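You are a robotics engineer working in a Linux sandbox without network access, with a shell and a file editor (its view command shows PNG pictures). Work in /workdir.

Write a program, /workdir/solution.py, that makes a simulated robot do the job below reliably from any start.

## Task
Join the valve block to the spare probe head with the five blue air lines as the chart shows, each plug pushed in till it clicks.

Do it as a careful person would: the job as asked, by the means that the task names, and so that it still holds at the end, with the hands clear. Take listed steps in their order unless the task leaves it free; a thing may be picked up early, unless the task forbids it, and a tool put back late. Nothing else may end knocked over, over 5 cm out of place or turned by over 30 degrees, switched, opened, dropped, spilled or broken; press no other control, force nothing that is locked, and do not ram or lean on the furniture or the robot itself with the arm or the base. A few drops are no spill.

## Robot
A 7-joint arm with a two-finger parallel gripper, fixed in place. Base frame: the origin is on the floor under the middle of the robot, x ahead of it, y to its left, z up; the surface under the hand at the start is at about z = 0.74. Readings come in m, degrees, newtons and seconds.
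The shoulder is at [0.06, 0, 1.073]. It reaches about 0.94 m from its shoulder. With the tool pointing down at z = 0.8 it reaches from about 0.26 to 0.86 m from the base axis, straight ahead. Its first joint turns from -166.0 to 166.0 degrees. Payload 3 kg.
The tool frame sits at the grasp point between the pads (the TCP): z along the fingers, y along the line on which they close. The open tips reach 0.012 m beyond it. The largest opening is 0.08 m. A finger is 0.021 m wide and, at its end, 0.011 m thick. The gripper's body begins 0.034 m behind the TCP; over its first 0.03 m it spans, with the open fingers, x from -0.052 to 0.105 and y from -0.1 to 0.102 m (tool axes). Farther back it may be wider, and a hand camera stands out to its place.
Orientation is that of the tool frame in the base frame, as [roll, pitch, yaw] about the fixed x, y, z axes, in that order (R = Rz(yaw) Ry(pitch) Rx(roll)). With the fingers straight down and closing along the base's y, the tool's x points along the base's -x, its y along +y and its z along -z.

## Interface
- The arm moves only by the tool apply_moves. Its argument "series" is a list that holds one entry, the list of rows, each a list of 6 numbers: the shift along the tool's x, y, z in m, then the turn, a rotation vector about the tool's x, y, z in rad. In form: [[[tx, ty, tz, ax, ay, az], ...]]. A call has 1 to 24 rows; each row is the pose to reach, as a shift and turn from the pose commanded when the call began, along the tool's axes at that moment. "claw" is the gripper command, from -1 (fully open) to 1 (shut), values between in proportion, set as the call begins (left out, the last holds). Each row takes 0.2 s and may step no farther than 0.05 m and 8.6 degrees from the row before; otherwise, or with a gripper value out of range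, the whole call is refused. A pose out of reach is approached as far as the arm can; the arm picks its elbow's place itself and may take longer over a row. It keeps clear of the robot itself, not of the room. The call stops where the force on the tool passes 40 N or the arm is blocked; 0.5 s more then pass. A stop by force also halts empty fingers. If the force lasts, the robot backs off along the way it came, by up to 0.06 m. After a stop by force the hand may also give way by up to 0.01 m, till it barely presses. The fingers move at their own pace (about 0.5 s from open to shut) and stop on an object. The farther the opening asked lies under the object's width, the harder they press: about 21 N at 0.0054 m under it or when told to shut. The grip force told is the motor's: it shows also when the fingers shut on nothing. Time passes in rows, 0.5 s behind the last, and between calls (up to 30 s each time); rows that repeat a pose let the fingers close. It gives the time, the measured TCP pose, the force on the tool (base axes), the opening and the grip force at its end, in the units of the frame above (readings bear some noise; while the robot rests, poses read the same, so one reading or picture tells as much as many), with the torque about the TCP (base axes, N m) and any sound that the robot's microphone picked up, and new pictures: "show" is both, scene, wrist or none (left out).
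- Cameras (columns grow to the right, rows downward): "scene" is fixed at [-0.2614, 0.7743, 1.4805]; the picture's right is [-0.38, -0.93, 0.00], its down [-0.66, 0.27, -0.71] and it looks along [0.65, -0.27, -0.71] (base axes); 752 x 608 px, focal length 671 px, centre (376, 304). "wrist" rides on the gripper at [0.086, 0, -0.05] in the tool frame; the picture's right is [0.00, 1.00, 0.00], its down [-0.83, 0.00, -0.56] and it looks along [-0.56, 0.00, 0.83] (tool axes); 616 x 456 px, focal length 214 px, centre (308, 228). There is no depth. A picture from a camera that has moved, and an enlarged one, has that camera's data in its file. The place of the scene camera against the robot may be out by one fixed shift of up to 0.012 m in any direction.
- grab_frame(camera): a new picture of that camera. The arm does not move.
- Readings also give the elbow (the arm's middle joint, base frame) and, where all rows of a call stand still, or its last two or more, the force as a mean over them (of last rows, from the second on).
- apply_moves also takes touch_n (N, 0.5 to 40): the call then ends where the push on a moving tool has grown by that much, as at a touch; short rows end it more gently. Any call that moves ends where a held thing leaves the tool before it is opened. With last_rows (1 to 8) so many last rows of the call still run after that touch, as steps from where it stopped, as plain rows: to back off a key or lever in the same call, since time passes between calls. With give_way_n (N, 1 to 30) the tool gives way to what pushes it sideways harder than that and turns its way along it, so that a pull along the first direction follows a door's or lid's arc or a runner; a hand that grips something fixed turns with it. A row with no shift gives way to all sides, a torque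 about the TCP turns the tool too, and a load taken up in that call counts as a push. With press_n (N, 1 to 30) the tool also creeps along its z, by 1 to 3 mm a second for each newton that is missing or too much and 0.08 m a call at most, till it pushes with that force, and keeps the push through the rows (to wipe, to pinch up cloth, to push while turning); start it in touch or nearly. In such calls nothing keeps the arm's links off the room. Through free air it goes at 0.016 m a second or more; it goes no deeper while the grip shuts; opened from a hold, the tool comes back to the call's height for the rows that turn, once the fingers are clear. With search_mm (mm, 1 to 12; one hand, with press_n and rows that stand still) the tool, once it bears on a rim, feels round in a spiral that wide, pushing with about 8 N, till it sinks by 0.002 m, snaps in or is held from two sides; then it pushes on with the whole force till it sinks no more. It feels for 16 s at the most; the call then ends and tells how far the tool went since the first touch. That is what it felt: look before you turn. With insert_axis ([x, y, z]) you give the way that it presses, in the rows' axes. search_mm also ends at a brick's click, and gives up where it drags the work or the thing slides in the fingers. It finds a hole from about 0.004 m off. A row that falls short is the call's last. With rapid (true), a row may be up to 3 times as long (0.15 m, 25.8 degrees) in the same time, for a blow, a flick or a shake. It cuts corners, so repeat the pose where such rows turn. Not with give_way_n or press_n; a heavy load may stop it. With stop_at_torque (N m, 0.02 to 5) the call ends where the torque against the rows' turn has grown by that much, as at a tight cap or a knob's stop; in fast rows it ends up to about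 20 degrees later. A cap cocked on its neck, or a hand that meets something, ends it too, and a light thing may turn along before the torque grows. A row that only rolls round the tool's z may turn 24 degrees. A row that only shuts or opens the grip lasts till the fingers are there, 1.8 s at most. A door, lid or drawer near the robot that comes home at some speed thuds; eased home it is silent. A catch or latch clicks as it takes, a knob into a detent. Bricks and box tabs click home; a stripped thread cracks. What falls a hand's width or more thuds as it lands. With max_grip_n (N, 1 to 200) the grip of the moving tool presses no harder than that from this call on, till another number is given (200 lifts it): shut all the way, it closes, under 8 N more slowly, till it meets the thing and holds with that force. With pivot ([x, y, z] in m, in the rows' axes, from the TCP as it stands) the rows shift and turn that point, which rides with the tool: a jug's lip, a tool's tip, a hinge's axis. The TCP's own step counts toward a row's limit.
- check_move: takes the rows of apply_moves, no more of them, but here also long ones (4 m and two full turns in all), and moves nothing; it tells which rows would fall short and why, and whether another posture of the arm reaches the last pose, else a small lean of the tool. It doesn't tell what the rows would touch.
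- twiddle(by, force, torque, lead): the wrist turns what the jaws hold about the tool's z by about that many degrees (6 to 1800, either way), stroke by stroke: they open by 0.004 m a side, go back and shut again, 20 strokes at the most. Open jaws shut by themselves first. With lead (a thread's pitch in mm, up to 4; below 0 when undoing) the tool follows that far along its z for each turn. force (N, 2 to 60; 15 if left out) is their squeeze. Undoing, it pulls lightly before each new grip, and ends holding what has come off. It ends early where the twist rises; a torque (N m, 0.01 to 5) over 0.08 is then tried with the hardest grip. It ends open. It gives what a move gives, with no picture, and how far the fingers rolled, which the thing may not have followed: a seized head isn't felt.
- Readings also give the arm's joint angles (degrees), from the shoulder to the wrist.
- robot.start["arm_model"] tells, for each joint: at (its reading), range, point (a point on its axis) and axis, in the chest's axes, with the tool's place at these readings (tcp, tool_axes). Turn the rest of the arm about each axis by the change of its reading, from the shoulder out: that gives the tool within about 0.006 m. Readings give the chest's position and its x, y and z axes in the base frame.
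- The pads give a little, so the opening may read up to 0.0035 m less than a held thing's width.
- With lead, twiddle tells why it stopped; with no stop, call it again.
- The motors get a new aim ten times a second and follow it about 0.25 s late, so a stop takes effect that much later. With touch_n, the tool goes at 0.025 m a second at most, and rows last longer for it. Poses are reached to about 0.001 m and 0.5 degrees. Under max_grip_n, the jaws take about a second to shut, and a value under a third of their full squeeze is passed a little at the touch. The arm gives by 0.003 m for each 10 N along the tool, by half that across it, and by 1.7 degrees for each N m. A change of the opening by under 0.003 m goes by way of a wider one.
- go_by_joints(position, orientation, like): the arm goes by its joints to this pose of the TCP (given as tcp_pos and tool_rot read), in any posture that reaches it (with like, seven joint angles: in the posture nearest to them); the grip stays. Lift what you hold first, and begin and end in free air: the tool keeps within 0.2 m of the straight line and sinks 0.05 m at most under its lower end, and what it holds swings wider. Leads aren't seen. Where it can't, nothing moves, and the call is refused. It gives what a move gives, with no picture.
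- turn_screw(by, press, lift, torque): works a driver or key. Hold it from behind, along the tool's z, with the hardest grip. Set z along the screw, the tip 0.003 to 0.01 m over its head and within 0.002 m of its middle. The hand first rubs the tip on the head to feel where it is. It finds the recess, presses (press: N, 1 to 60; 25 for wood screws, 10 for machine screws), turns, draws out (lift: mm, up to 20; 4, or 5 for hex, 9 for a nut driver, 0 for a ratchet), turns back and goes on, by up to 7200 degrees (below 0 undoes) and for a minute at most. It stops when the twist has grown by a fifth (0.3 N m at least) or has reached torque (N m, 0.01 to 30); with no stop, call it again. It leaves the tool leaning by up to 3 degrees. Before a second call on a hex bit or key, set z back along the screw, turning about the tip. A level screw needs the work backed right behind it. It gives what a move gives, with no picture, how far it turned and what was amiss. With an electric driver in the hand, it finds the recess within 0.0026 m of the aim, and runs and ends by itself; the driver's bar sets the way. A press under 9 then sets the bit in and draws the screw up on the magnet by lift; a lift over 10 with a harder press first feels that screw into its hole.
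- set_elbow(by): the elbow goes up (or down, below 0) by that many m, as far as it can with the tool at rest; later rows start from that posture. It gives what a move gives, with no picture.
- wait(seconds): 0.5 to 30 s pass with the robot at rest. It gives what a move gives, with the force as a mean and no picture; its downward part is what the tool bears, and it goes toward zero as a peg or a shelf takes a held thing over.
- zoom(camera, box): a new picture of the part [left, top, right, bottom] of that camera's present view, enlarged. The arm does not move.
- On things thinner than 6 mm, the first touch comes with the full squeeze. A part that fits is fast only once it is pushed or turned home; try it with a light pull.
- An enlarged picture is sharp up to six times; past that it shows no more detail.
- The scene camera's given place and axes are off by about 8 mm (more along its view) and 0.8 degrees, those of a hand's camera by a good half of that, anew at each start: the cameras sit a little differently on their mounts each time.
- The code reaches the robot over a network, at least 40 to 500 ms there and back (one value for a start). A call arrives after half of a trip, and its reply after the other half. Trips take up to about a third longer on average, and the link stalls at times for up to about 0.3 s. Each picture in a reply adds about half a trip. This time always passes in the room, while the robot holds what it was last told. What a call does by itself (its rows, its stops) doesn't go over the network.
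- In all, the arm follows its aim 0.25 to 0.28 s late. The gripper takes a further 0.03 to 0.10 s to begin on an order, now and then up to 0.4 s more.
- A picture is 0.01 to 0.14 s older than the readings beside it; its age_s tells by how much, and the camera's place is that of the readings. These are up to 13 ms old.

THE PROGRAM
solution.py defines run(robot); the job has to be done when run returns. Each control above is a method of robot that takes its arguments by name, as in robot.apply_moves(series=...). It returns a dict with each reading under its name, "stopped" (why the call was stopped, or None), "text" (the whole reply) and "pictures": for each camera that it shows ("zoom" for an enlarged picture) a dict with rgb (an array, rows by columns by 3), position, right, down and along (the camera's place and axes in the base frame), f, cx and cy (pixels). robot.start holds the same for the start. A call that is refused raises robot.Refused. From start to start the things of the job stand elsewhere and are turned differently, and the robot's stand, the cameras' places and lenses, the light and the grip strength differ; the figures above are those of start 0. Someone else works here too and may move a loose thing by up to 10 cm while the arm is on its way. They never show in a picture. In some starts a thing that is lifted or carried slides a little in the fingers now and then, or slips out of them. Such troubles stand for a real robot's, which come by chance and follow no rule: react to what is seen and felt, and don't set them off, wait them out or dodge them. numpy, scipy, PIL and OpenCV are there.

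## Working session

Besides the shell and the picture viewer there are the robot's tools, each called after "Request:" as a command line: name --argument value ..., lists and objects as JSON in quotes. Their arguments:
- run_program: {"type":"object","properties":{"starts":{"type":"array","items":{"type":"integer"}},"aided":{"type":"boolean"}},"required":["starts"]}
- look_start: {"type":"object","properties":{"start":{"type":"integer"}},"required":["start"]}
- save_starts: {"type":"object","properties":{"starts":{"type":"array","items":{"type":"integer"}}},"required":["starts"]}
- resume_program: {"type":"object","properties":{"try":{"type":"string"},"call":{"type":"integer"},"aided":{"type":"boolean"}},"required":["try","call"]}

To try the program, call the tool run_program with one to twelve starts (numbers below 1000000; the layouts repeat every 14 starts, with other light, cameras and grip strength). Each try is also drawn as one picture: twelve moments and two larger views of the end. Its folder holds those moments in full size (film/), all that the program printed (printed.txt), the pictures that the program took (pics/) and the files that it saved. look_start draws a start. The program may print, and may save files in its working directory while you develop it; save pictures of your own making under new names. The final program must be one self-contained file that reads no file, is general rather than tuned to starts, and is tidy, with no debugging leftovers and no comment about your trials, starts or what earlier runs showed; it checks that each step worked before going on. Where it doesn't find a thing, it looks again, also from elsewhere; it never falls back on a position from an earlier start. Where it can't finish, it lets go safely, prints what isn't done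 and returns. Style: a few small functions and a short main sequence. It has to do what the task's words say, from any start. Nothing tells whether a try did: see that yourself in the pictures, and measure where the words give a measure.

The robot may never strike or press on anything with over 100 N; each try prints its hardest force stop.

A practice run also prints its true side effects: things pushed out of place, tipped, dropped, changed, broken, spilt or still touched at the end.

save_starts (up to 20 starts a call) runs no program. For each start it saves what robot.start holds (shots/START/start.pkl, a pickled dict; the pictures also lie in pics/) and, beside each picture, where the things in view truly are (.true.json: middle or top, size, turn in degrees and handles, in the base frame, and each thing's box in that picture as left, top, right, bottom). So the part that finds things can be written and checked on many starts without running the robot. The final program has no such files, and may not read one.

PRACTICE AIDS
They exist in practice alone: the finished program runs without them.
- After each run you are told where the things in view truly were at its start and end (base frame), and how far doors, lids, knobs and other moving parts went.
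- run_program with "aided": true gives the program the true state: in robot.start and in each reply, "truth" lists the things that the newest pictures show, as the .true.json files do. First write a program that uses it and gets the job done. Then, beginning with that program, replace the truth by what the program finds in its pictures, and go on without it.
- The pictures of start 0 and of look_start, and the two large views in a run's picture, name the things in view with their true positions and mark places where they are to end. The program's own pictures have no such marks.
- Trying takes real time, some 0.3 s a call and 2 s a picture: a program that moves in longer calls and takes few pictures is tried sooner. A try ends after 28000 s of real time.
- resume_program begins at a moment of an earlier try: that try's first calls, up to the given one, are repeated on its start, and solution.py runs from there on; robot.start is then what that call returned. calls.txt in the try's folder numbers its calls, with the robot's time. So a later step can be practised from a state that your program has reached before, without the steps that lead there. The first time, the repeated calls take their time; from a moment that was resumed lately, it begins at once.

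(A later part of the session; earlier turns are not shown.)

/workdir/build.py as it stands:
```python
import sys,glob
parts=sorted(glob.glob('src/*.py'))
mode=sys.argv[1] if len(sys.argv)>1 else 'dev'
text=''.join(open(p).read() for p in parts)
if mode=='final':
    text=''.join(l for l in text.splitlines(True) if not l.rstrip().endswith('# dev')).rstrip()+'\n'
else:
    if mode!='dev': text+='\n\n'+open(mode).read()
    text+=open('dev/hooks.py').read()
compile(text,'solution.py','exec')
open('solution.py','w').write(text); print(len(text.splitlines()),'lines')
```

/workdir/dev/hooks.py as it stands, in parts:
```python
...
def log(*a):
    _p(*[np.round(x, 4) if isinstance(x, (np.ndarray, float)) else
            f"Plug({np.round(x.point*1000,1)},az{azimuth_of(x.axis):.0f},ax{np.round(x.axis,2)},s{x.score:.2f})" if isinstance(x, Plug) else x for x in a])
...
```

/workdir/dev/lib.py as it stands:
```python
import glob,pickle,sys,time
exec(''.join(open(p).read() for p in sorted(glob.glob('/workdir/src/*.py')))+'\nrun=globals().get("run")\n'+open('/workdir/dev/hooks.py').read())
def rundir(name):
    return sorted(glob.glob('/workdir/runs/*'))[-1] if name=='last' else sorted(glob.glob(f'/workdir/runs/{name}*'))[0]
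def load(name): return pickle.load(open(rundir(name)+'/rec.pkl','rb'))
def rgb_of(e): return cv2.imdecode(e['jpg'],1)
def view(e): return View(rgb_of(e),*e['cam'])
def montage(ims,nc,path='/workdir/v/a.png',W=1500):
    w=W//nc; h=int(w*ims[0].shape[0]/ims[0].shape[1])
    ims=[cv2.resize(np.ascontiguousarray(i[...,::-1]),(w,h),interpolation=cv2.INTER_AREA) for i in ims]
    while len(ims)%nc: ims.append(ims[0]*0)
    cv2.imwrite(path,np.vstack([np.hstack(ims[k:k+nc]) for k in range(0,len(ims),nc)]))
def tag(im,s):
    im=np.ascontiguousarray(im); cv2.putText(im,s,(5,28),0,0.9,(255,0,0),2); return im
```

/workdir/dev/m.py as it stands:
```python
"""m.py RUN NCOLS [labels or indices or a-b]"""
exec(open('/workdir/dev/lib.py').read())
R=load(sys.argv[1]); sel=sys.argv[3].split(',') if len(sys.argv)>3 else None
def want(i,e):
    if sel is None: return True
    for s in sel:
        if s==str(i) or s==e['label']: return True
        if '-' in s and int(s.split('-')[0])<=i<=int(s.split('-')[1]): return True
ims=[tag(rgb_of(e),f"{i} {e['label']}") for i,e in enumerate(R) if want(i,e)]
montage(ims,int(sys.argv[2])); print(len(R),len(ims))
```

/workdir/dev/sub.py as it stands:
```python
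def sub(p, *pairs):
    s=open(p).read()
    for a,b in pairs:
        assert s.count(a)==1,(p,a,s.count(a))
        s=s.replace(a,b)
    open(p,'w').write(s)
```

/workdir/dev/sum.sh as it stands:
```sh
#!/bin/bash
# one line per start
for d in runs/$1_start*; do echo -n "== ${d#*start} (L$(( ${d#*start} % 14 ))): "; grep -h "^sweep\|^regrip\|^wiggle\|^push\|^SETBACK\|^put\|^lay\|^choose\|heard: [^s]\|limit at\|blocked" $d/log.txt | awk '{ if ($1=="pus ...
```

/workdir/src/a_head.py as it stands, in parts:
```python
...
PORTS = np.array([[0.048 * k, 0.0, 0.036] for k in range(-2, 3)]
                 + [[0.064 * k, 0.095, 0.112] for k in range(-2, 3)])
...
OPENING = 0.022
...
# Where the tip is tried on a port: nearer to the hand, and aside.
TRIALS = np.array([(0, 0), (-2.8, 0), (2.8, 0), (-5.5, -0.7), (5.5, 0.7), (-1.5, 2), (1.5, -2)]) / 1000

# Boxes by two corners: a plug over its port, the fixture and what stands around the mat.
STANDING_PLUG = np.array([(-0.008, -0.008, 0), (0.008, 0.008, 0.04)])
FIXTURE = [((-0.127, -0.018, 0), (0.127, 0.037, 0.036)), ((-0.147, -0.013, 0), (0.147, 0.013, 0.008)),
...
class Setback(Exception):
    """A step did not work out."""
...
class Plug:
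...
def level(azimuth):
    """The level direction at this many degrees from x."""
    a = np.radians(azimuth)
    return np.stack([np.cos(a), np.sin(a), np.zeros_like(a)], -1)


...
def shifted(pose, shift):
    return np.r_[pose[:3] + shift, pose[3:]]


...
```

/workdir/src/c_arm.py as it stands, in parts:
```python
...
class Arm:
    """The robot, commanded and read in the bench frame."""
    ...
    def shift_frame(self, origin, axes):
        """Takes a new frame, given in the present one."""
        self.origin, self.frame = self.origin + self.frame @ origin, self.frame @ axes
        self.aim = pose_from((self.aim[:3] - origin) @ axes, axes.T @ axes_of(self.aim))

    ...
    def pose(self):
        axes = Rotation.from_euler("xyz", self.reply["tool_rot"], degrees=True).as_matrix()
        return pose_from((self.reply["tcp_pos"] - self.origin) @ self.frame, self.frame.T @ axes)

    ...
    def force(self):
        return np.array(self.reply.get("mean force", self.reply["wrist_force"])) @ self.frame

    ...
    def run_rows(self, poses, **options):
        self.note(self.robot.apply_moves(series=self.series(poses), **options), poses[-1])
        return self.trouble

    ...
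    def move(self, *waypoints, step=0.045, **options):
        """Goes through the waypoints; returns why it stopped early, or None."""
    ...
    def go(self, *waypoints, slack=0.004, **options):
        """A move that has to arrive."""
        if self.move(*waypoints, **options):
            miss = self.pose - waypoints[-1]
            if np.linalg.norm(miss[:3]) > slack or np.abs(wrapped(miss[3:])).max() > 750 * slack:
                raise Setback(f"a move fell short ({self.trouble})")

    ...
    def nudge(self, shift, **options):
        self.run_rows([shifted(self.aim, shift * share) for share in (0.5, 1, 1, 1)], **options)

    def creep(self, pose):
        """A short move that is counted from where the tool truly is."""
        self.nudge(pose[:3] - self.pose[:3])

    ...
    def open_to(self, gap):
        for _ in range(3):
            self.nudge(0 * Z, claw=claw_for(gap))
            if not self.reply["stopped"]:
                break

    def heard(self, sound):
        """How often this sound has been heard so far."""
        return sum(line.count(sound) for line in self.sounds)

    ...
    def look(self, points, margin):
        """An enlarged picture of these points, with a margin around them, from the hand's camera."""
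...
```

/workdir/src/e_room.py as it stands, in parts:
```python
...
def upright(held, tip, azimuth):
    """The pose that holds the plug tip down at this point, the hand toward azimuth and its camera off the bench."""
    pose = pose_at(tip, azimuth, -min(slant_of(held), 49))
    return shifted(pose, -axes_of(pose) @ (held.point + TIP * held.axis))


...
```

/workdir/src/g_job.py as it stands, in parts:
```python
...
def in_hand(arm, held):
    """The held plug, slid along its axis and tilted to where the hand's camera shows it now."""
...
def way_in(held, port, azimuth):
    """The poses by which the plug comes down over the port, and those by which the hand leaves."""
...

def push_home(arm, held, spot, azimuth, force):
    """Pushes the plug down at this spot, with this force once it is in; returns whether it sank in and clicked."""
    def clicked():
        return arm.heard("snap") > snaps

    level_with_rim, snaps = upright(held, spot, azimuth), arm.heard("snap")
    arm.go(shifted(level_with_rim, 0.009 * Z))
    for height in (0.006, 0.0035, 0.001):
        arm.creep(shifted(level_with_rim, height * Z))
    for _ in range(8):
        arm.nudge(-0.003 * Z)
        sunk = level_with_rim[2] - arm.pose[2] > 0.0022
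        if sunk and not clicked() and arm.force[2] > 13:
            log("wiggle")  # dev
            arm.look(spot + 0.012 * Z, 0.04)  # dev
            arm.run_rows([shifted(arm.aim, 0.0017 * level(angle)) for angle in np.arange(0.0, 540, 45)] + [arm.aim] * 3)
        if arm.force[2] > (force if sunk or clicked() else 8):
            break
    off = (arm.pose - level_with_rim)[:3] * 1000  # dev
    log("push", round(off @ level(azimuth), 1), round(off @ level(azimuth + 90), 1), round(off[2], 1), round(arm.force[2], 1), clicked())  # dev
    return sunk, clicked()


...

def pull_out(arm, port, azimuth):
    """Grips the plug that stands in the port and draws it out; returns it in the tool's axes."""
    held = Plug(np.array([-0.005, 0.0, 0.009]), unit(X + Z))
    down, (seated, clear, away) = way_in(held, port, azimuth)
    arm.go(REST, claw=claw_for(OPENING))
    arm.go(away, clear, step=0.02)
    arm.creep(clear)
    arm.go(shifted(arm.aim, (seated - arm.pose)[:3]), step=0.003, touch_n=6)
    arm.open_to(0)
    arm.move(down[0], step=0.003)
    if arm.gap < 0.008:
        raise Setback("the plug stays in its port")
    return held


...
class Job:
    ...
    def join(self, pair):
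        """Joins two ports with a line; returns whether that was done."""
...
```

Request:
run_program --starts '[84,85,87,88,89,90,91,92,93,94,97,109]'

```text
start 84: the program ran to its end; ended at 941 s after 520 calls; force stops 0; side effects: none; picture: runs/041_start84/film.png
truly, at the start (base frame, m): blue air line middle [0.216, 0.482, 0.743]; air line plug middle [0.096, 0.602, 0.746], turned 132.0 degrees; air line plug middle [0.33, 0.358, 0.746], turned 126.0 degrees; blue air line middle [0.285, 0.466, 0.743]; air line plug middle [0.179, 0.598, 0.746], turned 126.0 degrees; air line plug middle [0.385, 0.331, 0.746], turned 120.0 degrees; blue air line middle [0.234, 0.566, 0.743]; air line plug middle [0.12, 0.69, 0.746], turned 130.0 degrees; air line plug middle [0.345, 0.438, 0.746], turned 124.0 degrees; blue air line middle [0.275, 0.612, 0.743]; air line plug middle [0.152, 0.728, 0.746], turned 134.0 degrees; air line plug middle [0.393, 0.492, 0.746], turned 128.0 degrees; blue air line middle [0.295, 0.654, 0.743]; air line plug middle [0.168, 0.765, 0.746], turned 136.0 degrees; air line plug middle [0.418, 0.539, 0.746], turned 130.0 degrees; rod cap middle [0.482, 0.331, 0.754], turned -45.0 degrees
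truly, at the end (base frame, m): blue air line middle [0.398, 0.732, 0.869]; air line plug middle [0.346, 0.806, 0.861], turned 78.0 degrees; air line plug middle [0.37, 0.648, 0.785], turned -167.0 degrees; blue air line middle [0.468, 0.675, 0.864]; air line plug middle [0.437, 0.715, 0.861], turned 59.0 degrees; air line plug middle [0.438, 0.58, 0.785], turned -162.0 degrees; blue air line middle [0.468, 0.657, 0.89]; air line plug middle [0.528, 0.625, 0.862], turned 89.0 degrees; air line plug middle [0.404, 0.615, 0.786], turned -173.0 degrees; blue air line middle [0.416, 0.712, 0.883]; air line plug middle [0.481, 0.67, 0.863], turned 78.0 degrees; air line plug middle [0.336, 0.682, 0.785], turned -166.0 degrees; blue air line middle [0.354, 0.772, 0.887]; air line plug middle [0.302, 0.716, 0.785], turned 27.0 degrees; air line plug middle [0.392, 0.76, 0.861], turned -156.0 degrees; spring retainer middle [0.033, 0.689, 0.757], turned -45.0 degrees
All five lines are joined.
real time 928

start 85: the program ran to its end; ended at 764 s after 468 calls; force stops 0; side effects: none; picture: runs/041_start85/film.png
truly, at the start (base frame, m): blue air line middle [0.052, 0.526, 0.743]; air line plug middle [-0.068, 0.644, 0.746], turned 133.0 degrees; air line plug middle [0.169, 0.404, 0.746], turned 127.0 degrees; blue air line middle [0.112, 0.51, 0.743]; air line plug middle [-0.005, 0.632, 0.746], turned 131.0 degrees; air line plug middle [0.225, 0.384, 0.746], turned 125.0 degrees; blue air line middle [0.135, 0.551, 0.743]; air line plug middle [0.014, 0.669, 0.746], turned 133.0 degrees; air line plug middle [0.252, 0.429, 0.746], turned 127.0 degrees; blue air line middle [0.126, 0.643, 0.743]; air line plug middle [0.031, 0.782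, 0.746], turned 121.0 degrees; air line plug middle [0.215, 0.5, 0.746], turned 116.0 degrees; blue air line middle [0.2, 0.619, 0.743]; air line plug middle [0.079, 0.737, 0.746], turned 132.0 degrees; air line plug middle [0.316, 0.496, 0.746], turned 127.0 degrees; rod cap middle [0.34, 0.331, 0.754], turned -45.0 degrees
truly, at the end (base frame, m): blue air line middle [0.356, 0.636, 0.863]; air line plug middle [0.386, 0.624, 0.862], turned 83.0 degrees; air line plug middle [0.263, 0.614, 0.785], turned 177.0 degrees; blue air line middle [0.327, 0.674, 0.866]; air line plug middle [0.296, 0.715, 0.861], turned 87.0 degrees; air line plug middle [0.296, 0.58, 0.785], turned -169.0 degrees; blue air line middle [0.239, 0.71, 0.864]; air line plug middle [0.206, 0.806, 0.861], turned 79.0 degrees; air line plug middle [0.229, 0.648, 0.785], turned -167.0 degrees; blue air line middle [0.274, 0.708, 0.888]; air line plug middle [0.341, 0.67, 0.861], turned 93.0 degrees; air line plug middle [0.194, 0.682, 0.785], turned -165.0 degrees; blue air line middle [0.199, 0.775, 0.888]; air line plug middle [0.251, 0.761, 0.861], turned 93.0 degrees; air line plug middle [0.161, 0.716, 0.785], turned -170.0 degrees; spring retainer middle [-0.109, 0.689, 0.757], turned -45.0 degrees
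All five lines are joined.
real time 733

start 87: the program ran to its end; ended at 993 s after 571 calls; force stops 0; side effects: none; picture: runs/041_start87/film.png
truly, at the start (base frame, m): blue air line middle [0.356, 0.266, 0.743]; air line plug middle [0.353, 0.435, 0.746], turned 90.0 degrees; air line plug middle [0.356, 0.097, 0.746], turned 85.0 degrees; blue air line middle [0.319, 0.174, 0.743]; air line plug middle [0.319, 0.343, 0.746], turned 87.0 degrees; air line plug middle [0.313, 0.005, 0.746], turned 81.0 degrees; blue air line middle [0.448, 0.136, 0.762]; air line plug middle [0.574, 0.224, 0.753], turned 167.0 degrees; air line plug middle [0.369, -0.002, 0.746], turned 39.0 degrees; blue air line middle [0.418, 0.19, 0.743]; air line plug middle [0.411, 0.359, 0.746], turned 90.0 degrees; air line plug middle [0.42, 0.021, 0.746], turned 85.0 degrees; blue air line middle [0.44, 0.258, 0.743]; air line plug middle [0.431, 0.426, 0.746], turned 90.0 degrees; air line plug middle [0.443, 0.089, 0.746], turned 84.0 degrees; spring retainer middle [0.31, 0.464, 0.757], turned -90.0 degrees
truly, at the end (base frame, m): blue air line middle [0.604, 0.133, 0.876]; air line plug middle [0.615, 0.069, 0.861], turned 40.0 degrees; air line plug middle [0.52, 0.149, 0.785], turned 159.0 degrees; blue air line middle [0.591, 0.234, 0.87]; air line plug middle [0.615, 0.325, 0.861], turned 44.0 degrees; air line plug middle [0.52, 0.197, 0.785], turned 147.0 degrees; blue air line middle [0.578, 0.137, 0.862]; air line plug middle [0.615, 0.197, 0.861], turned 149.0 degrees; air line plug middle [0.52, 0.101, 0.785], turned 148.0 degrees; blue air line middle [0.599, 0.307, 0.874]; air line plug middle [0.52, 0.293, 0.785], turned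 -35.0 degrees; air line plug middle [0.615, 0.261, 0.861], turned -143.0 degrees; blue air line middle [0.588, 0.174, 0.865]; air line plug middle [0.52, 0.245, 0.785], turned -39.0 degrees; air line plug middle [0.615, 0.133, 0.861], turned -135.0 degrees; spring retainer middle [0.31, 0.464, 0.757], turned -90.0 degrees
Line E-3: the plug has slid in the fingers.
Line E-3: the plug has slid in the fingers.
Line B-4: the plug is unclear from close by.
All five lines are joined.
real time 923

start 88: the program ran to its end; ended at 791 s after 452 calls; force stops 0; side effects: none; picture: runs/041_start88/film.png
truly, at the start (base frame, m): blue air line middle [0.153, 0.475, 0.743]; air line plug middle [0.032, 0.593, 0.746], turned 133.0 degrees; air line plug middle [0.27, 0.353, 0.746], turned 127.0 degrees; blue air line middle [0.207, 0.475, 0.743]; air line plug middle [0.081, 0.588, 0.746], turned 135.0 degrees; air line plug middle [0.328, 0.357, 0.746], turned 129.0 degrees; blue air line middle [0.22, 0.52, 0.743]; air line plug middle [0.097, 0.636, 0.746], turned 134.0 degrees; air line plug middle [0.339, 0.4, 0.746], turned 128.0 degrees; blue air line middle [0.271, 0.519, 0.743]; air line plug middle [0.148, 0.634, 0.746], turned 134.0 degrees; air line plug middle [0.39, 0.399, 0.746], turned 128.0 degrees; blue air line middle [0.228, 0.583, 0.743]; air line plug middle [0.096, 0.687, 0.746], turned 139.0 degrees; air line plug middle [0.357, 0.473, 0.746], turned 133.0 degrees; spring retainer middle [-0.003, 0.653, 0.757], turned -45.0 degrees
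truly, at the end (base frame, m): blue air line middle [0.362, 0.693, 0.868]; air line plug middle [0.311, 0.77, 0.861], turned 92.0 degrees; air line plug middle [0.335, 0.613, 0.785], turned -169.0 degrees; blue air line middle [0.444, 0.615, 0.864]; air line plug middle [0.402, 0.545, 0.785], turned 9.0 degrees; air line plug middle [0.402, 0.68, 0.861], turned -92.0 degrees; blue air line middle [0.432, 0.622, 0.887]; air line plug middle [0.492, 0.589, 0.861], turned 99.0 degrees; air line plug middle [0.369, 0.579, 0.785], turned -155.0 degrees; blue air line middle [0.311, 0.742, 0.884]; air line plug middle [0.357, 0.725, 0.861], turned 81.0 degrees; air line plug middle [0.267, 0.681, 0.785], turned -166.0 degrees; blue air line middle [0.394, 0.659, 0.884]; air line plug middle [0.301, 0.647, 0.785], turned 13.0 degrees; air line plug middle [0.447, 0.635, 0.861], turned -87.0 degrees; spring retainer middle [-0.003, 0.653, 0.757], turned -45.0 degrees
All five lines are joined.
real time 728

start 89: the program ran to its end; ended at 858 s after 471 calls; force stops 0; side effects: none; picture: runs/041_start89/film.png
truly, at the start (base frame, m): blue air line middle [0.066, 0.501, 0.743]; air line plug middle [-0.037, 0.633, 0.746], turned 132.0 degrees; air line plug middle [0.156, 0.361, 0.746], turned 124.0 degrees; blue air line middle [0.133, 0.407, 0.744]; air line plug middle [0.024, 0.535, 0.747], turned -12.0 degrees; air line plug middle [0.242, 0.279, 0.746], turned 88.0 degrees; blue air line middle [0.132, 0.48, 0.743]; air line plug middle [0.01, 0.598, 0.746], turned 133.0 degrees; air line plug middle [0.249, 0.359, 0.746], turned 123.0 degrees; blue air line middle [0.192, 0.467, 0.743]; air line plug middle [0.069, 0.583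, 0.746], turned 134.0 degrees; air line plug middle [0.31, 0.347, 0.746], turned 128.0 degrees; blue air line middle [0.248, 0.521, 0.743]; air line plug middle [0.116, 0.627, 0.746], turned 143.0 degrees; air line plug middle [0.38, 0.415, 0.746], turned 143.0 degrees; connecting rod middle [0.448, 0.369, 0.75], turned -45.0 degrees
truly, at the end (base frame, m): blue air line middle [0.332, 0.587, 0.883]; air line plug middle [0.386, 0.554, 0.861], turned 90.0 degrees; air line plug middle [0.263, 0.544, 0.785], turned -169.0 degrees; blue air line middle [0.313, 0.612, 0.863]; air line plug middle [0.296, 0.645, 0.861], turned 91.0 degrees; air line plug middle [0.297, 0.51, 0.785], turned -159.0 degrees; blue air line middle [0.236, 0.643, 0.867]; air line plug middle [0.229, 0.578, 0.785], turned 16.0 degrees; air line plug middle [0.205, 0.735, 0.861], turned -91.0 degrees; blue air line middle [0.286, 0.607, 0.864]; air line plug middle [0.341, 0.599, 0.861], turned 85.0 degrees; air line plug middle [0.195, 0.611, 0.785], turned -170.0 degrees; blue air line middle [0.224, 0.699, 0.885]; air line plug middle [0.251, 0.69, 0.861], turned 87.0 degrees; air line plug middle [0.161, 0.645, 0.785], turned -178.0 degrees; spring retainer middle [-0.109, 0.618, 0.757], turned -45.0 degrees
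All five lines are joined.
real time 778

start 90: the program ran to its end; ended at 819 s after 470 calls; force stops 0; side effects: none; picture: runs/041_start90/film.png
truly, at the start (base frame, m): blue air line middle [0.056, 0.447, 0.743]; air line plug middle [-0.064, 0.566, 0.746], turned 132.0 degrees; air line plug middle [0.171, 0.324, 0.746], turned 127.0 degrees; blue air line middle [0.116, 0.453, 0.743]; air line plug middle [-0.004, 0.572, 0.746], turned 132.0 degrees; air line plug middle [0.232, 0.331, 0.746], turned 127.0 degrees; blue air line middle [0.15, 0.492, 0.743]; air line plug middle [0.017, 0.596, 0.746], turned 138.0 degrees; air line plug middle [0.279, 0.384, 0.746], turned 131.0 degrees; blue air line middle [0.093, 0.576, 0.743]; air line plug middle [-0.027, 0.695, 0.746], turned 133.0 degrees; air line plug middle [0.207, 0.452, 0.746], turned 124.0 degrees; blue air line middle [0.123, 0.608, 0.743]; air line plug middle [0.013, 0.736, 0.746], turned 128.0 degrees; air line plug middle [0.229, 0.477, 0.746], turned 122.0 degrees; bearing shell middle [0.252, 0.257, 0.75], turned -45.0 degrees
truly, at the end (base frame, m): blue air line middle [0.287, 0.601, 0.855]; air line plug middle [0.26, 0.68, 0.861], turned 87.0 degrees; air line plug middle [0.261, 0.545, 0.785], turned -173.0 degrees; blue air line middle [0.303, 0.621, 0.879]; air line plug middle [0.351, 0.589, 0.861], turned 93.0 degrees; air line plug middle [0.227, 0.579, 0.786], turned -169.0 degrees; blue air line middle [0.219, 0.698, 0.87]; air line plug middle [0.193, 0.613, 0.785], turned 13.0 degrees; air line plug middle [0.17, 0.77, 0.861], turned -95.0 degrees; blue air line middle [0.257, 0.654, 0.875]; air line plug middle [0.159, 0.647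, 0.785], turned 24.0 degrees; air line plug middle [0.305, 0.634, 0.861], turned -102.0 degrees; blue air line middle [0.161, 0.738, 0.889]; air line plug middle [0.215, 0.725, 0.861], turned 104.0 degrees; air line plug middle [0.125, 0.681, 0.785], turned -164.0 degrees; spring retainer middle [-0.144, 0.653, 0.757], turned -45.0 degrees
All five lines are joined.
real time 755

start 91: the program ran to its end; ended at 1159 s after 647 calls; force stops 1, the hardest at 40 N; side effects: none; picture: runs/041_start91/film.png
truly, at the start (base frame, m): blue air line middle [0.136, 0.428, 0.743]; air line plug middle [0.016, 0.548, 0.746], turned 132.0 degrees; air line plug middle [0.251, 0.305, 0.746], turned 127.0 degrees; blue air line middle [0.228, 0.423, 0.744]; air line plug middle [0.105, 0.536, 0.746], turned 3.0 degrees; air line plug middle [0.358, 0.315, 0.746], turned 103.0 degrees; blue air line middle [0.159, 0.498, 0.744]; air line plug middle [0.029, 0.605, 0.746], turned 122.0 degrees; air line plug middle [0.291, 0.4, 0.747], turned -24.0 degrees; blue air line middle [0.241, 0.499, 0.743]; air line plug middle [0.12, 0.617, 0.746], turned 132.0 degrees; air line plug middle [0.357, 0.377, 0.746], turned 127.0 degrees; blue air line middle [0.244, 0.559, 0.743]; air line plug middle [0.131, 0.684, 0.746], turned 129.0 degrees; air line plug middle [0.353, 0.43, 0.746], turned 123.0 degrees; rod cap middle [0.411, 0.261, 0.754], turned -45.0 degrees
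truly, at the end (base frame, m): blue air line middle [0.31, 0.641, 0.864]; air line plug middle [0.276, 0.735, 0.861], turned 85.0 degrees; air line plug middle [0.3, 0.578, 0.785], turned -167.0 degrees; blue air line middle [0.42, 0.575, 0.862]; air line plug middle [0.333, 0.543, 0.785], turned 151.0 degrees; air line plug middle [0.457, 0.554, 0.861], turned -146.0 degrees; blue air line middle [0.397, 0.566, 0.859]; air line plug middle [0.367, 0.51, 0.785], turned 11.0 degrees; air line plug middle [0.367, 0.645, 0.861], turned -91.0 degrees; blue air line middle [0.344, 0.634, 0.889]; air line plug middle [0.412, 0.6, 0.862], turned 154.0 degrees; air line plug middle [0.265, 0.611, 0.785], turned -165.0 degrees; blue air line middle [0.269, 0.705, 0.888]; air line plug middle [0.321, 0.69, 0.861], turned 91.0 degrees; air line plug middle [0.231, 0.645, 0.785], turned -167.0 degrees; spring retainer middle [-0.038, 0.618, 0.757], turned -45.0 degrees
Line B-4: the plug did not click.
All five lines are joined.
real time 1102

start 92: the program ran to its end; ended at 876 s after 477 calls; force stops 0; side effects: none; picture: runs/041_start92/film.png
truly, at the start (base frame, m): blue air line middle [0.112, 0.369, 0.743]; air line plug middle [-0.007, 0.489, 0.746], turned 132.0 degrees; air line plug middle [0.226, 0.245, 0.746], turned 126.0 degrees; blue air line middle [0.116, 0.445, 0.743]; air line plug middle [-0.008, 0.559, 0.746], turned 134.0 degrees; air line plug middle [0.236, 0.326, 0.746], turned 129.0 degrees; blue air line middle [0.132, 0.48, 0.743]; air line plug middle [0.01, 0.598, 0.746], turned 132.0 degrees; air line plug middle [0.249, 0.359, 0.746], turned 123.0 degrees; blue air line middle [0.169, 0.507, 0.743];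 air line plug middle [0.05, 0.627, 0.746], turned 132.0 degrees; air line plug middle [0.283, 0.383, 0.746], turned 126.0 degrees; blue air line middle [0.142, 0.564, 0.743]; air line plug middle [0.015, 0.676, 0.746], turned 135.0 degrees; air line plug middle [0.264, 0.447, 0.746], turned 130.0 degrees; bearing shell middle [0.287, 0.222, 0.75], turned -45.0 degrees
truly, at the end (base frame, m): blue air line middle [0.329, 0.586, 0.885]; air line plug middle [0.386, 0.554, 0.861], turned 88.0 degrees; air line plug middle [0.262, 0.544, 0.785], turned -167.0 degrees; blue air line middle [0.338, 0.576, 0.86]; air line plug middle [0.297, 0.51, 0.785], turned 29.0 degrees; air line plug middle [0.296, 0.645, 0.861], turned -97.0 degrees; blue air line middle [0.25, 0.65, 0.861]; air line plug middle [0.205, 0.735, 0.861], turned 87.0 degrees; air line plug middle [0.229, 0.578, 0.785], turned -167.0 degrees; blue air line middle [0.282, 0.641, 0.877]; air line plug middle [0.341, 0.599, 0.861], turned 84.0 degrees; air line plug middle [0.195, 0.611, 0.785], turned -156.0 degrees; blue air line middle [0.242, 0.662, 0.867]; air line plug middle [0.161, 0.645, 0.785], turned 13.0 degrees; air line plug middle [0.25, 0.69, 0.861], turned -95.0 degrees; spring retainer middle [-0.109, 0.618, 0.757], turned -45.0 degrees
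All five lines are joined.
real time 813

start 93: the program ran to its end; ended at 792 s after 478 calls; force stops 0; side effects: none; picture: runs/041_start93/film.png
truly, at the start (base frame, m): blue air line middle [0.06, 0.445, 0.743]; air line plug middle [-0.062, 0.562, 0.746], turned 133.0 degrees; air line plug middle [0.178, 0.325, 0.746], turned 128.0 degrees; blue air line middle [0.081, 0.471, 0.743]; air line plug middle [-0.04, 0.589, 0.746], turned 133.0 degrees; air line plug middle [0.197, 0.349, 0.746], turned 127.0 degrees; blue air line middle [0.075, 0.538, 0.743]; air line plug middle [-0.046, 0.655, 0.746], turned 133.0 degrees; air line plug middle [0.193, 0.417, 0.746], turned 127.0 degrees; blue air line middle [0.137, 0.512, 0.743]; air line plug middle [0.021, 0.635, 0.746], turned 130.0 degrees; air line plug middle [0.248, 0.385, 0.746], turned 125.0 degrees; blue air line middle [0.168, 0.552, 0.743]; air line plug middle [0.057, 0.68, 0.746], turned 128.0 degrees; air line plug middle [0.275, 0.421, 0.746], turned 122.0 degrees; bearing shell middle [0.252, 0.257, 0.75], turned -45.0 degrees
truly, at the end (base frame, m): blue air line middle [0.203, 0.678, 0.866]; air line plug middle [0.17, 0.771, 0.861], turned 91.0 degrees; air line plug middle [0.193, 0.613, 0.785], turned -167.0 degrees; blue air line middle [0.293, 0.623, 0.882]; air line plug middle [0.227, 0.579, 0.785], turned 12.0 degrees; air line plug middle [0.351, 0.589, 0.861], turned -93.0 degrees; blue air line middle [0.302, 0.616, 0.864]; air line plug middle [0.261, 0.545, 0.785], turned 15.0 degrees; air line plug middle [0.26, 0.68, 0.861], turned -90.0 degrees; blue air line middle [0.251, 0.643, 0.866]; air line plug middle [0.306, 0.634,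 0.861], turned 91.0 degrees; air line plug middle [0.16, 0.647, 0.785], turned -168.0 degrees; blue air line middle [0.164, 0.74, 0.887]; air line plug middle [0.215, 0.725, 0.861], turned 87.0 degrees; air line plug middle [0.125, 0.681, 0.785], turned -167.0 degrees; spring retainer middle [-0.144, 0.653, 0.757], turned -45.0 degrees
All five lines are joined.
real time 779

start 94: the program ran to its end; ended at 861 s after 467 calls; force stops 0; side effects: none; picture: runs/041_start94/film.png
truly, at the start (base frame, m): blue air line middle [0.075, 0.4, 0.743]; air line plug middle [-0.047, 0.518, 0.746], turned 133.0 degrees; air line plug middle [0.192, 0.279, 0.746], turned 127.0 degrees; blue air line middle [0.067, 0.467, 0.743]; air line plug middle [-0.054, 0.585, 0.746], turned 133.0 degrees; air line plug middle [0.184, 0.345, 0.746], turned 127.0 degrees; blue air line middle [0.131, 0.474, 0.743]; air line plug middle [0.001, 0.582, 0.746], turned 137.0 degrees; air line plug middle [0.257, 0.362, 0.746], turned 132.0 degrees; blue air line middle [0.16, 0.509, 0.743]; air line plug middle [0.039, 0.626, 0.746], turned 132.0 degrees; air line plug middle [0.277, 0.387, 0.746], turned 123.0 degrees; blue air line middle [0.181, 0.56, 0.743]; air line plug middle [0.063, 0.681, 0.746], turned 131.0 degrees; air line plug middle [0.294, 0.435, 0.746], turned 126.0 degrees; bearing shell middle [0.287, 0.222, 0.75], turned -45.0 degrees
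truly, at the end (base frame, m): blue air line middle [0.355, 0.531, 0.847]; air line plug middle [0.386, 0.554, 0.861], turned 79.0 degrees; air line plug middle [0.263, 0.543, 0.785], turned -172.0 degrees; blue air line middle [0.325, 0.56, 0.858]; air line plug middle [0.296, 0.645, 0.861], turned 89.0 degrees; air line plug middle [0.297, 0.51, 0.785], turned -171.0 degrees; blue air line middle [0.257, 0.663, 0.864]; air line plug middle [0.229, 0.577, 0.785], turned 14.0 degrees; air line plug middle [0.205, 0.735, 0.861], turned -101.0 degrees; blue air line middle [0.278, 0.644, 0.876]; air line plug middle [0.341, 0.599, 0.861], turned 78.0 degrees; air line plug middle [0.195, 0.611, 0.785], turned -171.0 degrees; blue air line middle [0.243, 0.665, 0.866]; air line plug middle [0.161, 0.645, 0.785], turned 21.0 degrees; air line plug middle [0.251, 0.69, 0.861], turned -94.0 degrees; spring retainer middle [-0.109, 0.618, 0.757], turned -45.0 degrees
All five lines are joined.
real time 776

start 97: the program ran to its end; ended at 1006 s after 546 calls; force stops 0; side effects: none; picture: runs/041_start97/film.png
truly, at the start (base frame, m): blue air line middle [0.017, 0.456, 0.743]; air line plug middle [-0.101, 0.576, 0.746], turned 138.0 degrees; air line plug middle [0.131, 0.331, 0.746], turned 129.0 degrees; blue air line middle [0.049, 0.5, 0.743]; air line plug middle [-0.079, 0.611, 0.746], turned 136.0 degrees; air line plug middle [0.172, 0.384, 0.746], turned 130.0 degrees; blue air line middle [0.02, 0.586, 0.743]; air line plug middle [-0.1, 0.705, 0.746], turned 132.0 degrees; air line plug middle [0.136, 0.463, 0.746], turned 127.0 degrees; blue air line middle [0.15, 0.555, 0.743]; air line plug middle [0.021, 0.662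, 0.746], turned 127.0 degrees; air line plug middle [0.275, 0.442, 0.746], turned 114.0 degrees; blue air line middle [0.036, 0.599, 0.746]; air line plug middle [0.007, 0.746, 0.746], turned 134.0 degrees; air line plug middle [-0.041, 0.464, 0.746], turned -135.0 degrees; rod cap middle [0.27, 0.331, 0.754], turned -45.0 degrees
truly, at the end (base frame, m): blue air line middle [0.199, 0.704, 0.893]; air line plug middle [0.27, 0.67, 0.862], turned 89.0 degrees; air line plug middle [0.124, 0.682, 0.785], turned -156.0 degrees; blue air line middle [0.258, 0.656, 0.887]; air line plug middle [0.316, 0.625, 0.861], turned 87.0 degrees; air line plug middle [0.192, 0.614, 0.785], turned -179.0 degrees; blue air line middle [0.17, 0.712, 0.87]; air line plug middle [0.135, 0.806, 0.861], turned 82.0 degrees; air line plug middle [0.158, 0.648, 0.785], turned -171.0 degrees; blue air line middle [0.13, 0.776, 0.885]; air line plug middle [0.179, 0.76, 0.862], turned 85.0 degrees; air line plug middle [0.09, 0.716, 0.785], turned -173.0 degrees; blue air line middle [0.252, 0.628, 0.862]; air line plug middle [0.226, 0.715, 0.862], turned 95.0 degrees; air line plug middle [0.226, 0.58, 0.785], turned -163.0 degrees; spring retainer middle [-0.18, 0.689, 0.757], turned -45.0 degrees
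All five lines are joined.
real time 901

start 109: the program ran to its end; ended at 919 s after 518 calls; force stops 0; side effects: none; picture: runs/041_start109/film.png
truly, at the start (base frame, m): blue air line middle [0.113, 0.498, 0.743]; air line plug middle [-0.012, 0.611, 0.746], turned 135.0 degrees; air line plug middle [0.234, 0.381, 0.746], turned 129.0 degrees; blue air line middle [0.151, 0.591, 0.743]; air line plug middle [0.065, 0.737, 0.747], turned 123.0 degrees; air line plug middle [0.232, 0.443, 0.747], turned 120.0 degrees; blue air line middle [0.238, 0.711, 0.81]; air line plug middle [0.349, 0.81, 0.831], turned 127.0 degrees; air line plug middle [0.178, 0.575, 0.749], turned -17.0 degrees; blue air line middle [0.177, 0.578, 0.744]; air line plug middle [0.036, 0.67, 0.746], turned 15.0 degrees; air line plug middle [0.312, 0.479, 0.746], turned 92.0 degrees; blue air line middle [0.26, 0.595, 0.743]; air line plug middle [0.143, 0.716, 0.746], turned 131.0 degrees; air line plug middle [0.373, 0.469, 0.746], turned 125.0 degrees; spring retainer middle [-0.038, 0.689, 0.757], turned -45.0 degrees
truly, at the end (base frame, m): blue air line middle [0.311, 0.711, 0.868]; air line plug middle [0.276, 0.806, 0.861], turned 82.0 degrees; air line plug middle [0.3, 0.648, 0.785], turned 179.0 degrees; blue air line middle [0.422, 0.599, 0.847]; air line plug middle [0.457, 0.625, 0.862], turned 87.0 degrees; air line plug middle [0.334, 0.614, 0.785], turned 177.0 degrees; blue air line middle [0.39, 0.632, 0.852]; air line plug middle [0.367, 0.715, 0.861], turned 147.0 degrees; air line plug middle [0.367, 0.58, 0.785], turned -157.0 degrees; blue air line middle [0.27, 0.776, 0.887]; air line plug middle [0.321, 0.76, 0.861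], turned 94.0 degrees; air line plug middle [0.231, 0.716, 0.785], turned -168.0 degrees; blue air line middle [0.34, 0.702, 0.895]; air line plug middle [0.412, 0.67, 0.861], turned 79.0 degrees; air line plug middle [0.265, 0.682, 0.785], turned -167.0 degrees; spring retainer middle [-0.038, 0.689, 0.757], turned -45.0 degrees
All five lines are joined.
real time 839
```

```bash
cd /workdir && python build.py final; sh dev/sum.sh $(ls runs | tail -1 | cut -c1-3)
```

```text
1193 lines
== 109 (L11): oput Drput Dl+ D+ Dl+ D+ Dl+ D+ oput Dl+ D+ oput Dl+ D+ ports ABCDE12345
== 84 (L0): Dl+ Dr-+ Dl+ D+ Dl+ D+ oput Dl+ DwvSwvSwww+ oput Dl+ D+ ports ABCDE12345
== 85 (L1): Dl+ D+ Dl+ D+ Dl+ D+ oput Dl+ D+ oput Dl+ D+ ports ABCDE12345
== 87 (L3): Dl+ Dr[the plug has slid in the fingers] put Dr[the plug has slid in the fingers] put D-+ Dl+ Dr+ Dl+ D-+ o[the plug is unclear from close by] oput Dl+ D+ oput Dl+ D+ ports ABCDE12345
== 88 (L4): Dl+ D+ Dl+ D+ Dl+ D+ Dl+ D+ oput Dl+ D+ ports ABCDE12345
== 89 (L5): Dl+ D+ Dl+ D+ Dl+ D+ oput Dl+ D+ oput Dl+ D+ ports ABCDE12345
== 90 (L6): Dl+ D+ Dl+ D+ Dl+ D+ oput Dl+ D+ oput Dl+ D+ ports ABCDE12345
== 91 (L7): Dl+ oput D{STOP}put oput D+ Dl+ DwvS+ Dl+ D+ oput Dl+ DwvSwvSwwv[the plug did not click] put DwvSw+ oput Dl+ D+ ports ABCDE12345
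== 92 (L8): Dl+ D+ Dl+ D+ Dl+ D+ oput Dl+ D+ oput Dl-+ D+ ports ABCDE12345
== 93 (L9): Dl+ oput D+ Dl+ D+ Dl+ D-+ Dl+ D+ oput Dl+ D+ ports ABCDE12345
== 94 (L10): Dl+ D+ Dl+ D+ Dl+ D+ oput Dl+ D+ oput Dl+ D+ ports ABCDE12345
== 97 (L13): Dl+ oput oput oput oput D+ Dl+ D+ Dl+ D+ Dl+ D+ oput Dl+ D+ ports ABCDE12345
```

```bash
cd /workdir && n=$(grep -n "limit at" runs/041_start91/log.txt | head -1 | cut -d: -f1); sed -n "$((n-12)),$((n+4))p" runs/041_start91/log.txt | sed 's/ q \[.*el [0-9.]*//; s/,ax\[[^]]*\]//g; s/  */ /g; s/Plug//g' | cut -c1-210; cat > /tmp/t53.py <<'E'
exec(open('/workdir/dev/lib.py').read())
ims=[]
for n,sel in (('041_start84',(0,1,2,4)),('041_start91',(1,2,3,5)),('039_start61',(0,2,3,5)),('039_start64',(2,3,4,5))):
    R=load(n); ks=[k for k,e in enumerate(R) if e['label']=='push_home']; print(n,ks)
    ims+=[tag(rgb_of(R[ks[min(i,len(ks)-1)]]),f'{n[-2:]} {ks[min(i,len(ks)-1)]}') for i in sel]
montage(ims,4)
E
python /tmp/t53.py
```

```text
signs ([-186. -43. 6.3],az170,s0.91) False False False 70
signs ([133. -66. 6.3],az60,s0.61) False True False 70
signs ([ 22. -160. 6.3],az-150,s0.98) True True True 70
choose ([ 22. -160. 6.3],az-150,s0.98) direct 7.8159
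 [165 close_look] [ -7.1 -103.5 125.9] [-150 30 0] miss 2.0 0.1 F [ 0.4 -0.4 -0.5] gap 21.8
 <pic 25 close_look>
 [167 close_look] [ 24.1 -158.1 67.2] [-150 45 0] miss 0.9 0.4 F [-0.8 -0.9 0.7] gap 21.8
 <pic 26 close_look>
close ([ 23. -162. 6.3],az-140,s1.00) ([ 21. -160. 6.3],az-150,s1.00) ([ 19.9 -160.5 15. ],az-150,s1.00) ([ 20.1 -159.9 11.2],az-150,s0.53) ([ 22.5 -160.7 5.9],az-146,s0.90)
 [170 pick_up] [ 24.7 -159.4 38.7] [-146 44 0] miss 1.0 0.2 F [-0.1 -0.6 0.4] gap 21.8
 [171 creep] [ 23.9 -159.6 32.9] [-146 44 0] miss 0.1 0.1 F [ 0. -0.1 0.2] gap 21.8
 [174 pick_up] [ 22.8 -159.7 16.8] [-146 44 0] miss 1.5 0.1 F [-0.7 -0.3 -0.9] gap 21.8
 [175 pick_up] [ 24.7 -157.2 20.7] [-146 44 0] miss 4.5 0.2 F [4.8 1.6 8.2] gap 2.8 stopped in row 1: the force on the tool passed its limit at 40 N (the readings are from after the stop)
 [177 pick_up] [ 24. -157.6 20.3] [-146 44 0] miss 0.8 0.1 F [2.3 0.8 5. ] gap 2.8
 [179 draw] [ 23.8 -158.7 48. ] [-146 44 0] miss 3.2 0.1 F [-0.4 0.3 0.4] gap 2.8
put ([ 51. -180.5 6.3],az-137,s1.00) [0. 0. 0.06]
 [184 draw] [ 52. -179.3 80.4] [-137 45 0] miss 2.8 0.2 F [ 0.1 -0.1 -0.3] gap 2.7
041_start84 [82, 85, 88, 89, 90]
041_start91 [58, 101, 104, 107, 108, 118, 121]
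039_start61 [104, 105, 108, 111, 112]
039_start64 [56, 57, 180, 183, 186, 187]
```

View /workdir/v/a.png

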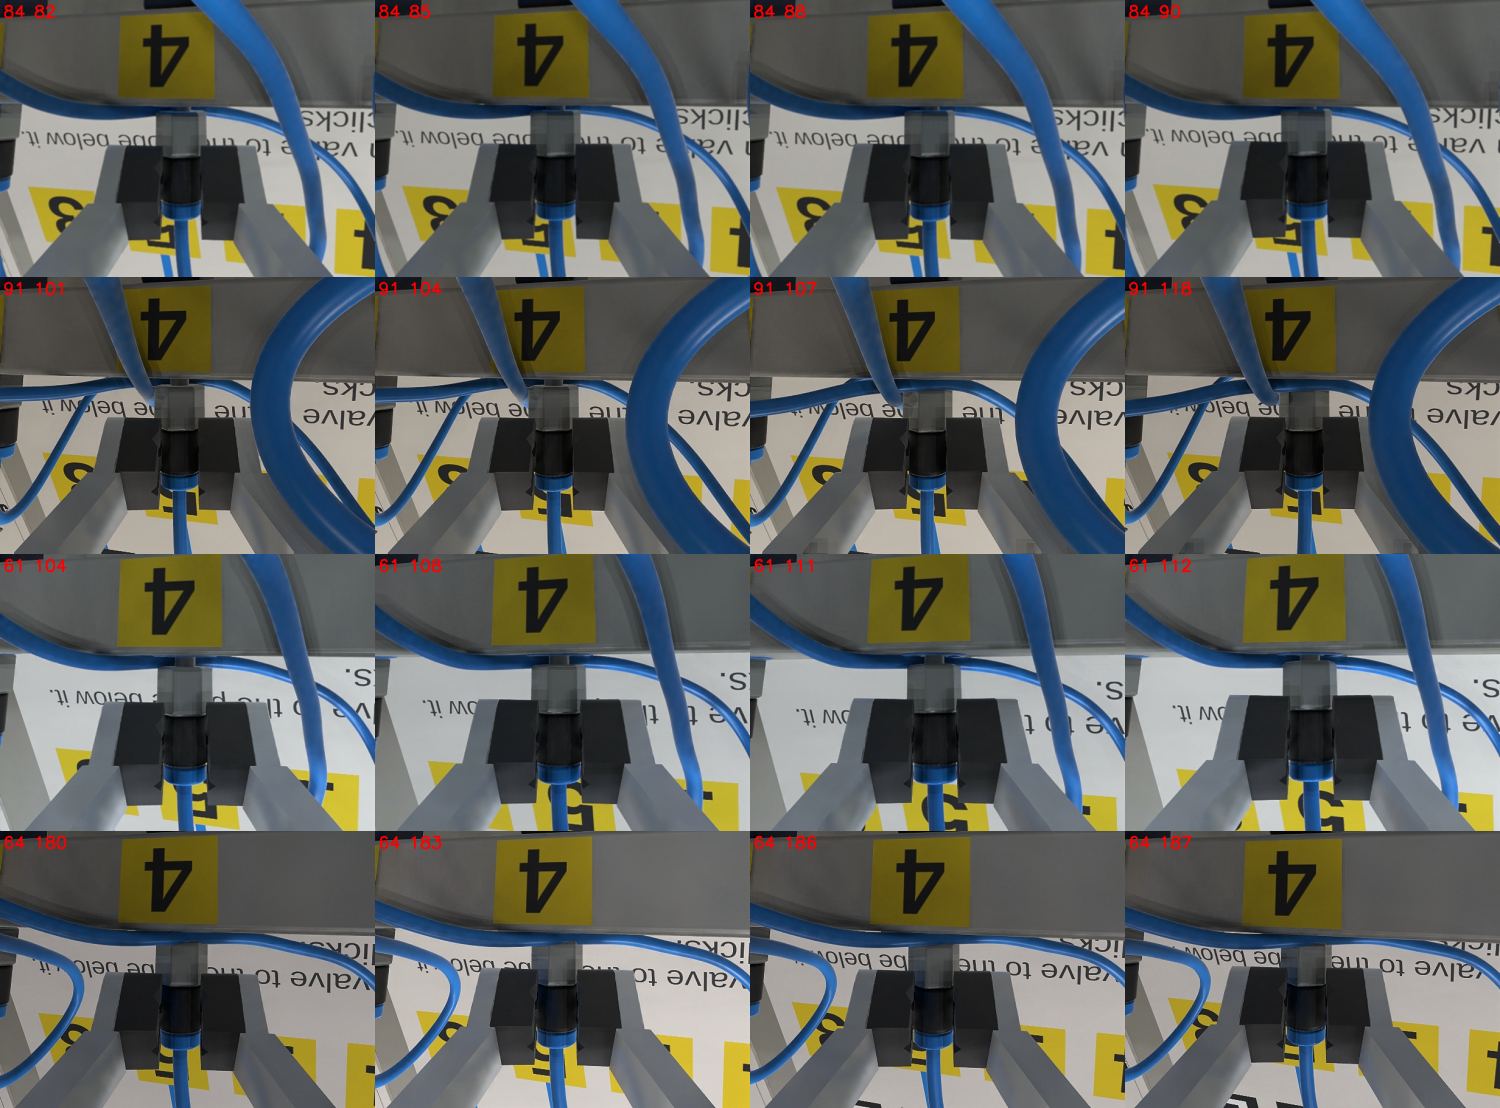

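```bash
cd /workdir && cp -r src old/src_ctx7b && python - <<'E'
s=open('src/g_job.py').read()
a=s.index('def push_home('); b=s.index('def pull_out(')
new='''def come_down(arm, on_rim, aside):
    """Brings the tip just over the rim; coming down aside and then in, the nut pushes a hose out of its way."""
    if aside.any():
        arm.move(shifted(on_rim, 0.055 * Z), shifted(on_rim, aside + 0.055 * Z), step=0.01, touch_n=5)
    arm.go(shifted(on_rim, aside + 0.009 * Z), step=0.01)
    for share, height in [(1, 0.006), (1, 0.0035), (1, 0.001)] + aside.any() * [(s, 0.001) for s in (0.5, 0.15, 0, 0)]:
        arm.creep(shifted(on_rim, share * aside + height * Z))


def push_home(arm, on_rim, force):
    """Pushes the plug down, with this force once it is in; returns whether it sank in and whether it clicked."""
    def clicked():
        return arm.heard("snap") > snaps

    snaps = arm.heard("snap")
    for _ in range(8):
        arm.nudge(-0.003 * Z)
        sunk = on_rim[2] - arm.pose[2] > 0.0022
        if sunk and not clicked() and arm.force[2] > 13:
            log("wiggle")  # dev
            arm.look(on_rim[:3] - 0.012 * Z, 0.04)  # dev
            circle = [shifted(arm.aim, 0.0017 * level(angle)) for angle in np.arange(0.0, 540, 45)]
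            arm.run_rows(circle + [arm.aim] * 3)
        if arm.force[2] > (force if sunk or clicked() else 8):
            break
    off = (arm.pose - on_rim)[:3] * 1000  # dev
    log("push", round(off @ level(on_rim[3]), 1), round(off @ level(on_rim[3] + 90), 1), round(off[2], 1), round(arm.force[2], 1), clicked())  # dev
    return sunk, clicked()


def click_in(arm, held, port, azimuth):
    """Tries spots till the held plug finds the port, then ways in till it clicks; returns how it is held by then."""
    spots, sweeps, found = list(port + TRIALS @ level(azimuth + np.array([0, 90]))), list(SWEEPS), False
    while spots and sweeps:
        held = in_hand(arm, held)
        log("trial" if sweeps[0] == 0 else "sweep", *np.round(TRIALS[-len(spots)] * 1000, 1), sweeps[0])  # dev
        on_rim = upright(held, spots[0], azimuth)
        come_down(arm, on_rim, sweeps[0] * level(azimuth))
        sunk, clicked = push_home(arm, on_rim, 13 if len(sweeps) > 1 else 19)
        if clicked:
            return held
        arm.go(np.r_[arm.aim[:2], on_rim[2] + 0.01, arm.aim[3:]], step=0.004)
        found |= sunk
        del (sweeps if found else spots)[0]
    raise Setback("the plug did not click")


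def insert(arm, held, port, azimuth):
    """Stands the held plug in the port, pushes it in till it clicks and lets go."""
    arm.go(*way_in(held, port, azimuth)[0], step=0.02)
    held = click_in(arm, held, port, azimuth)
    arm.nudge((arm.force[2] - 2) / 2200 * Z)
    arm.open_to(OPENING)
    _, clear, away = way_in(held, port, azimuth)[1]
    arm.move(clear, step=0.005, touch_n=5)
    arm.move(away, step=0.015)


'''
open('src/g_job.py','w').write(s[:a]+new+s[b:])
exec(open('dev/sub.py').read())
sub('src/a_head.py',("(1.5, -2)]) / 1000\n","(1.5, -2)]) / 1000\n# How much nearer to the hand the plug comes down, try by try, while a hose keeps it from going home.\nSWEEPS = (0, 0.014, -0.014, 0.014)\n"))
E
cat > dev/mkres.py <<'E'
"""mkres.py RUN NTH_WIGGLE_GROUP_PIC [extra line]: writes dev/e14.py that goes on from the hover before that stall"""
exec(open('/workdir/dev/lib.py').read())
import re
name,pic=sys.argv[1],int(sys.argv[2]); R=load(name); L=open(rundir(name)+'/log.txt').read().splitlines()
i=next(i for i,l in enumerate(L) if l.startswith(f'  <pic {pic} '))
j=max(k for k in range(i) if L[k].startswith('held')); e=R[int(L[j-1].split()[1])]
al,up,pi=map(float,re.match(r'held \(along (\S+) up (\S+) y \S+ pitch (\S+) ',L[j]).groups())
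az=round(e['pose'][3]/15)*15
calls=open(rundir(name)+'/calls.txt').read().splitlines()
print(e['time'],e['pose'].round(3),az,[c[:60] for c in calls if abs(float(re.findall(r'[\d.]+',c)[1])-e['time'])<1.2])
open('/workdir/dev/e14.py','w').write(f'''
{sys.argv[3] if len(sys.argv)>3 else ""}
def run(robot):
    robot.start.setdefault("pictures", {{}})
    robot.start["pictures"]["wrist"] = robot.grab_frame(camera="wrist")["pictures"]["wrist"]
    robot.start["pictures"]["scene"] = robot.grab_frame(camera="scene")["pictures"]["scene"]
    arm = Arm(robot)
    arm.shift_frame(np.array({e['frame'][0].tolist()}), np.array({e['frame'][1].tolist()}))
    arm.mount = np.array({e['frame'][2].tolist()})
    held = Plug(np.array([{(al+up)/1414}, 0, {(al-up)/1414}]), np.array([np.sin(np.radians({45+pi})), 0, np.cos(np.radians({45+pi}))]))
    port = PORTS[np.linalg.norm(PORTS - arm.pose[:3], axis=1).argmin()]
    try: click_in(arm, held, port, {az}.0)
    except Setback as why: log("SETBACK", why)
    arm.look(port + 0.012 * Z, 0.04)
    print("".join(l for l in open("log.txt") if l.startswith(("push", "sweep", "trial", "wiggle", "SETB"))))
''')
E
head -3 runs/041_start84/calls.txt; python dev/mkres.py 041_start84 82 && python build.py dev/e14.py
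```

```text
1 1.1 s apply_moves
2 4.8 s go_by_joints
3 6.6 s apply_moves
654.5 [   0.06     0.083    0.155 -105.013  -45.2      0.1  ] -105 ['353 654.5 s apply_moves', '354 654.9 s zoom', '355 655.4 s zoom']
1281 lines
```

Request:
resume_program --try "041_start84" --call 353

```text
start 84: the program ran to its end; ended at 645 s after 5 calls; force stops 3, the hardest at 43 N; side effects: al line4 a is still touched; al line4 is still touched; picture: runs/042_start84/film.png
truly, at the start (base frame, m): blue air line middle [0.216, 0.482, 0.743]; air line plug middle [0.096, 0.602, 0.746], turned 132.0 degrees; air line plug middle [0.33, 0.358, 0.746], turned 126.0 degrees; blue air line middle [0.285, 0.466, 0.743]; air line plug middle [0.179, 0.598, 0.746], turned 126.0 degrees; air line plug middle [0.385, 0.331, 0.746], turned 120.0 degrees; blue air line middle [0.234, 0.566, 0.743]; air line plug middle [0.12, 0.69, 0.746], turned 130.0 degrees; air line plug middle [0.345, 0.438, 0.746], turned 124.0 degrees; blue air line middle [0.275, 0.612, 0.743]; air line plug middle [0.152, 0.728, 0.746], turned 134.0 degrees; air line plug middle [0.393, 0.492, 0.746], turned 128.0 degrees; blue air line middle [0.295, 0.654, 0.743]; air line plug middle [0.168, 0.765, 0.746], turned 136.0 degrees; air line plug middle [0.418, 0.539, 0.746], turned 130.0 degrees; rod cap middle [0.482, 0.331, 0.754], turned -45.0 degrees
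truly, at the end (base frame, m): blue air line middle [0.216, 0.482, 0.743]; air line plug middle [0.096, 0.601, 0.746], turned 142.0 degrees; air line plug middle [0.33, 0.358, 0.747], turned 132.0 degrees; blue air line middle [0.465, 0.677, 0.867]; air line plug middle [0.437, 0.715, 0.861], turned 19.0 degrees; air line plug middle [0.438, 0.58, 0.785], turned -161.0 degrees; blue air line middle [0.508, 0.628, 0.848]; air line plug middle [0.581, 0.638, 0.758], turned 172.0 degrees; air line plug middle [0.404, 0.614, 0.785], turned 177.0 degrees; blue air line middle [0.412, 0.708, 0.895]; air line plug middle [0.48, 0.669, 0.876], turned 88.0 degrees; air line plug middle [0.336, 0.682, 0.785], turned -167.0 degrees; blue air line middle [0.295, 0.654, 0.743]; air line plug middle [0.168, 0.765, 0.746], turned 136.0 degrees; air line plug middle [0.418, 0.539, 0.746], turned 130.0 degrees; air line chart middle [0.566, 0.824, 0.953], turned -47.0 degrees
SETBACK the plug has slid in the fingers

real time 431
```

```bash
cd /workdir && python build.py final && python dev/m.py 041_start91 3 24-26
```

```text
1198 lines
147 3
```

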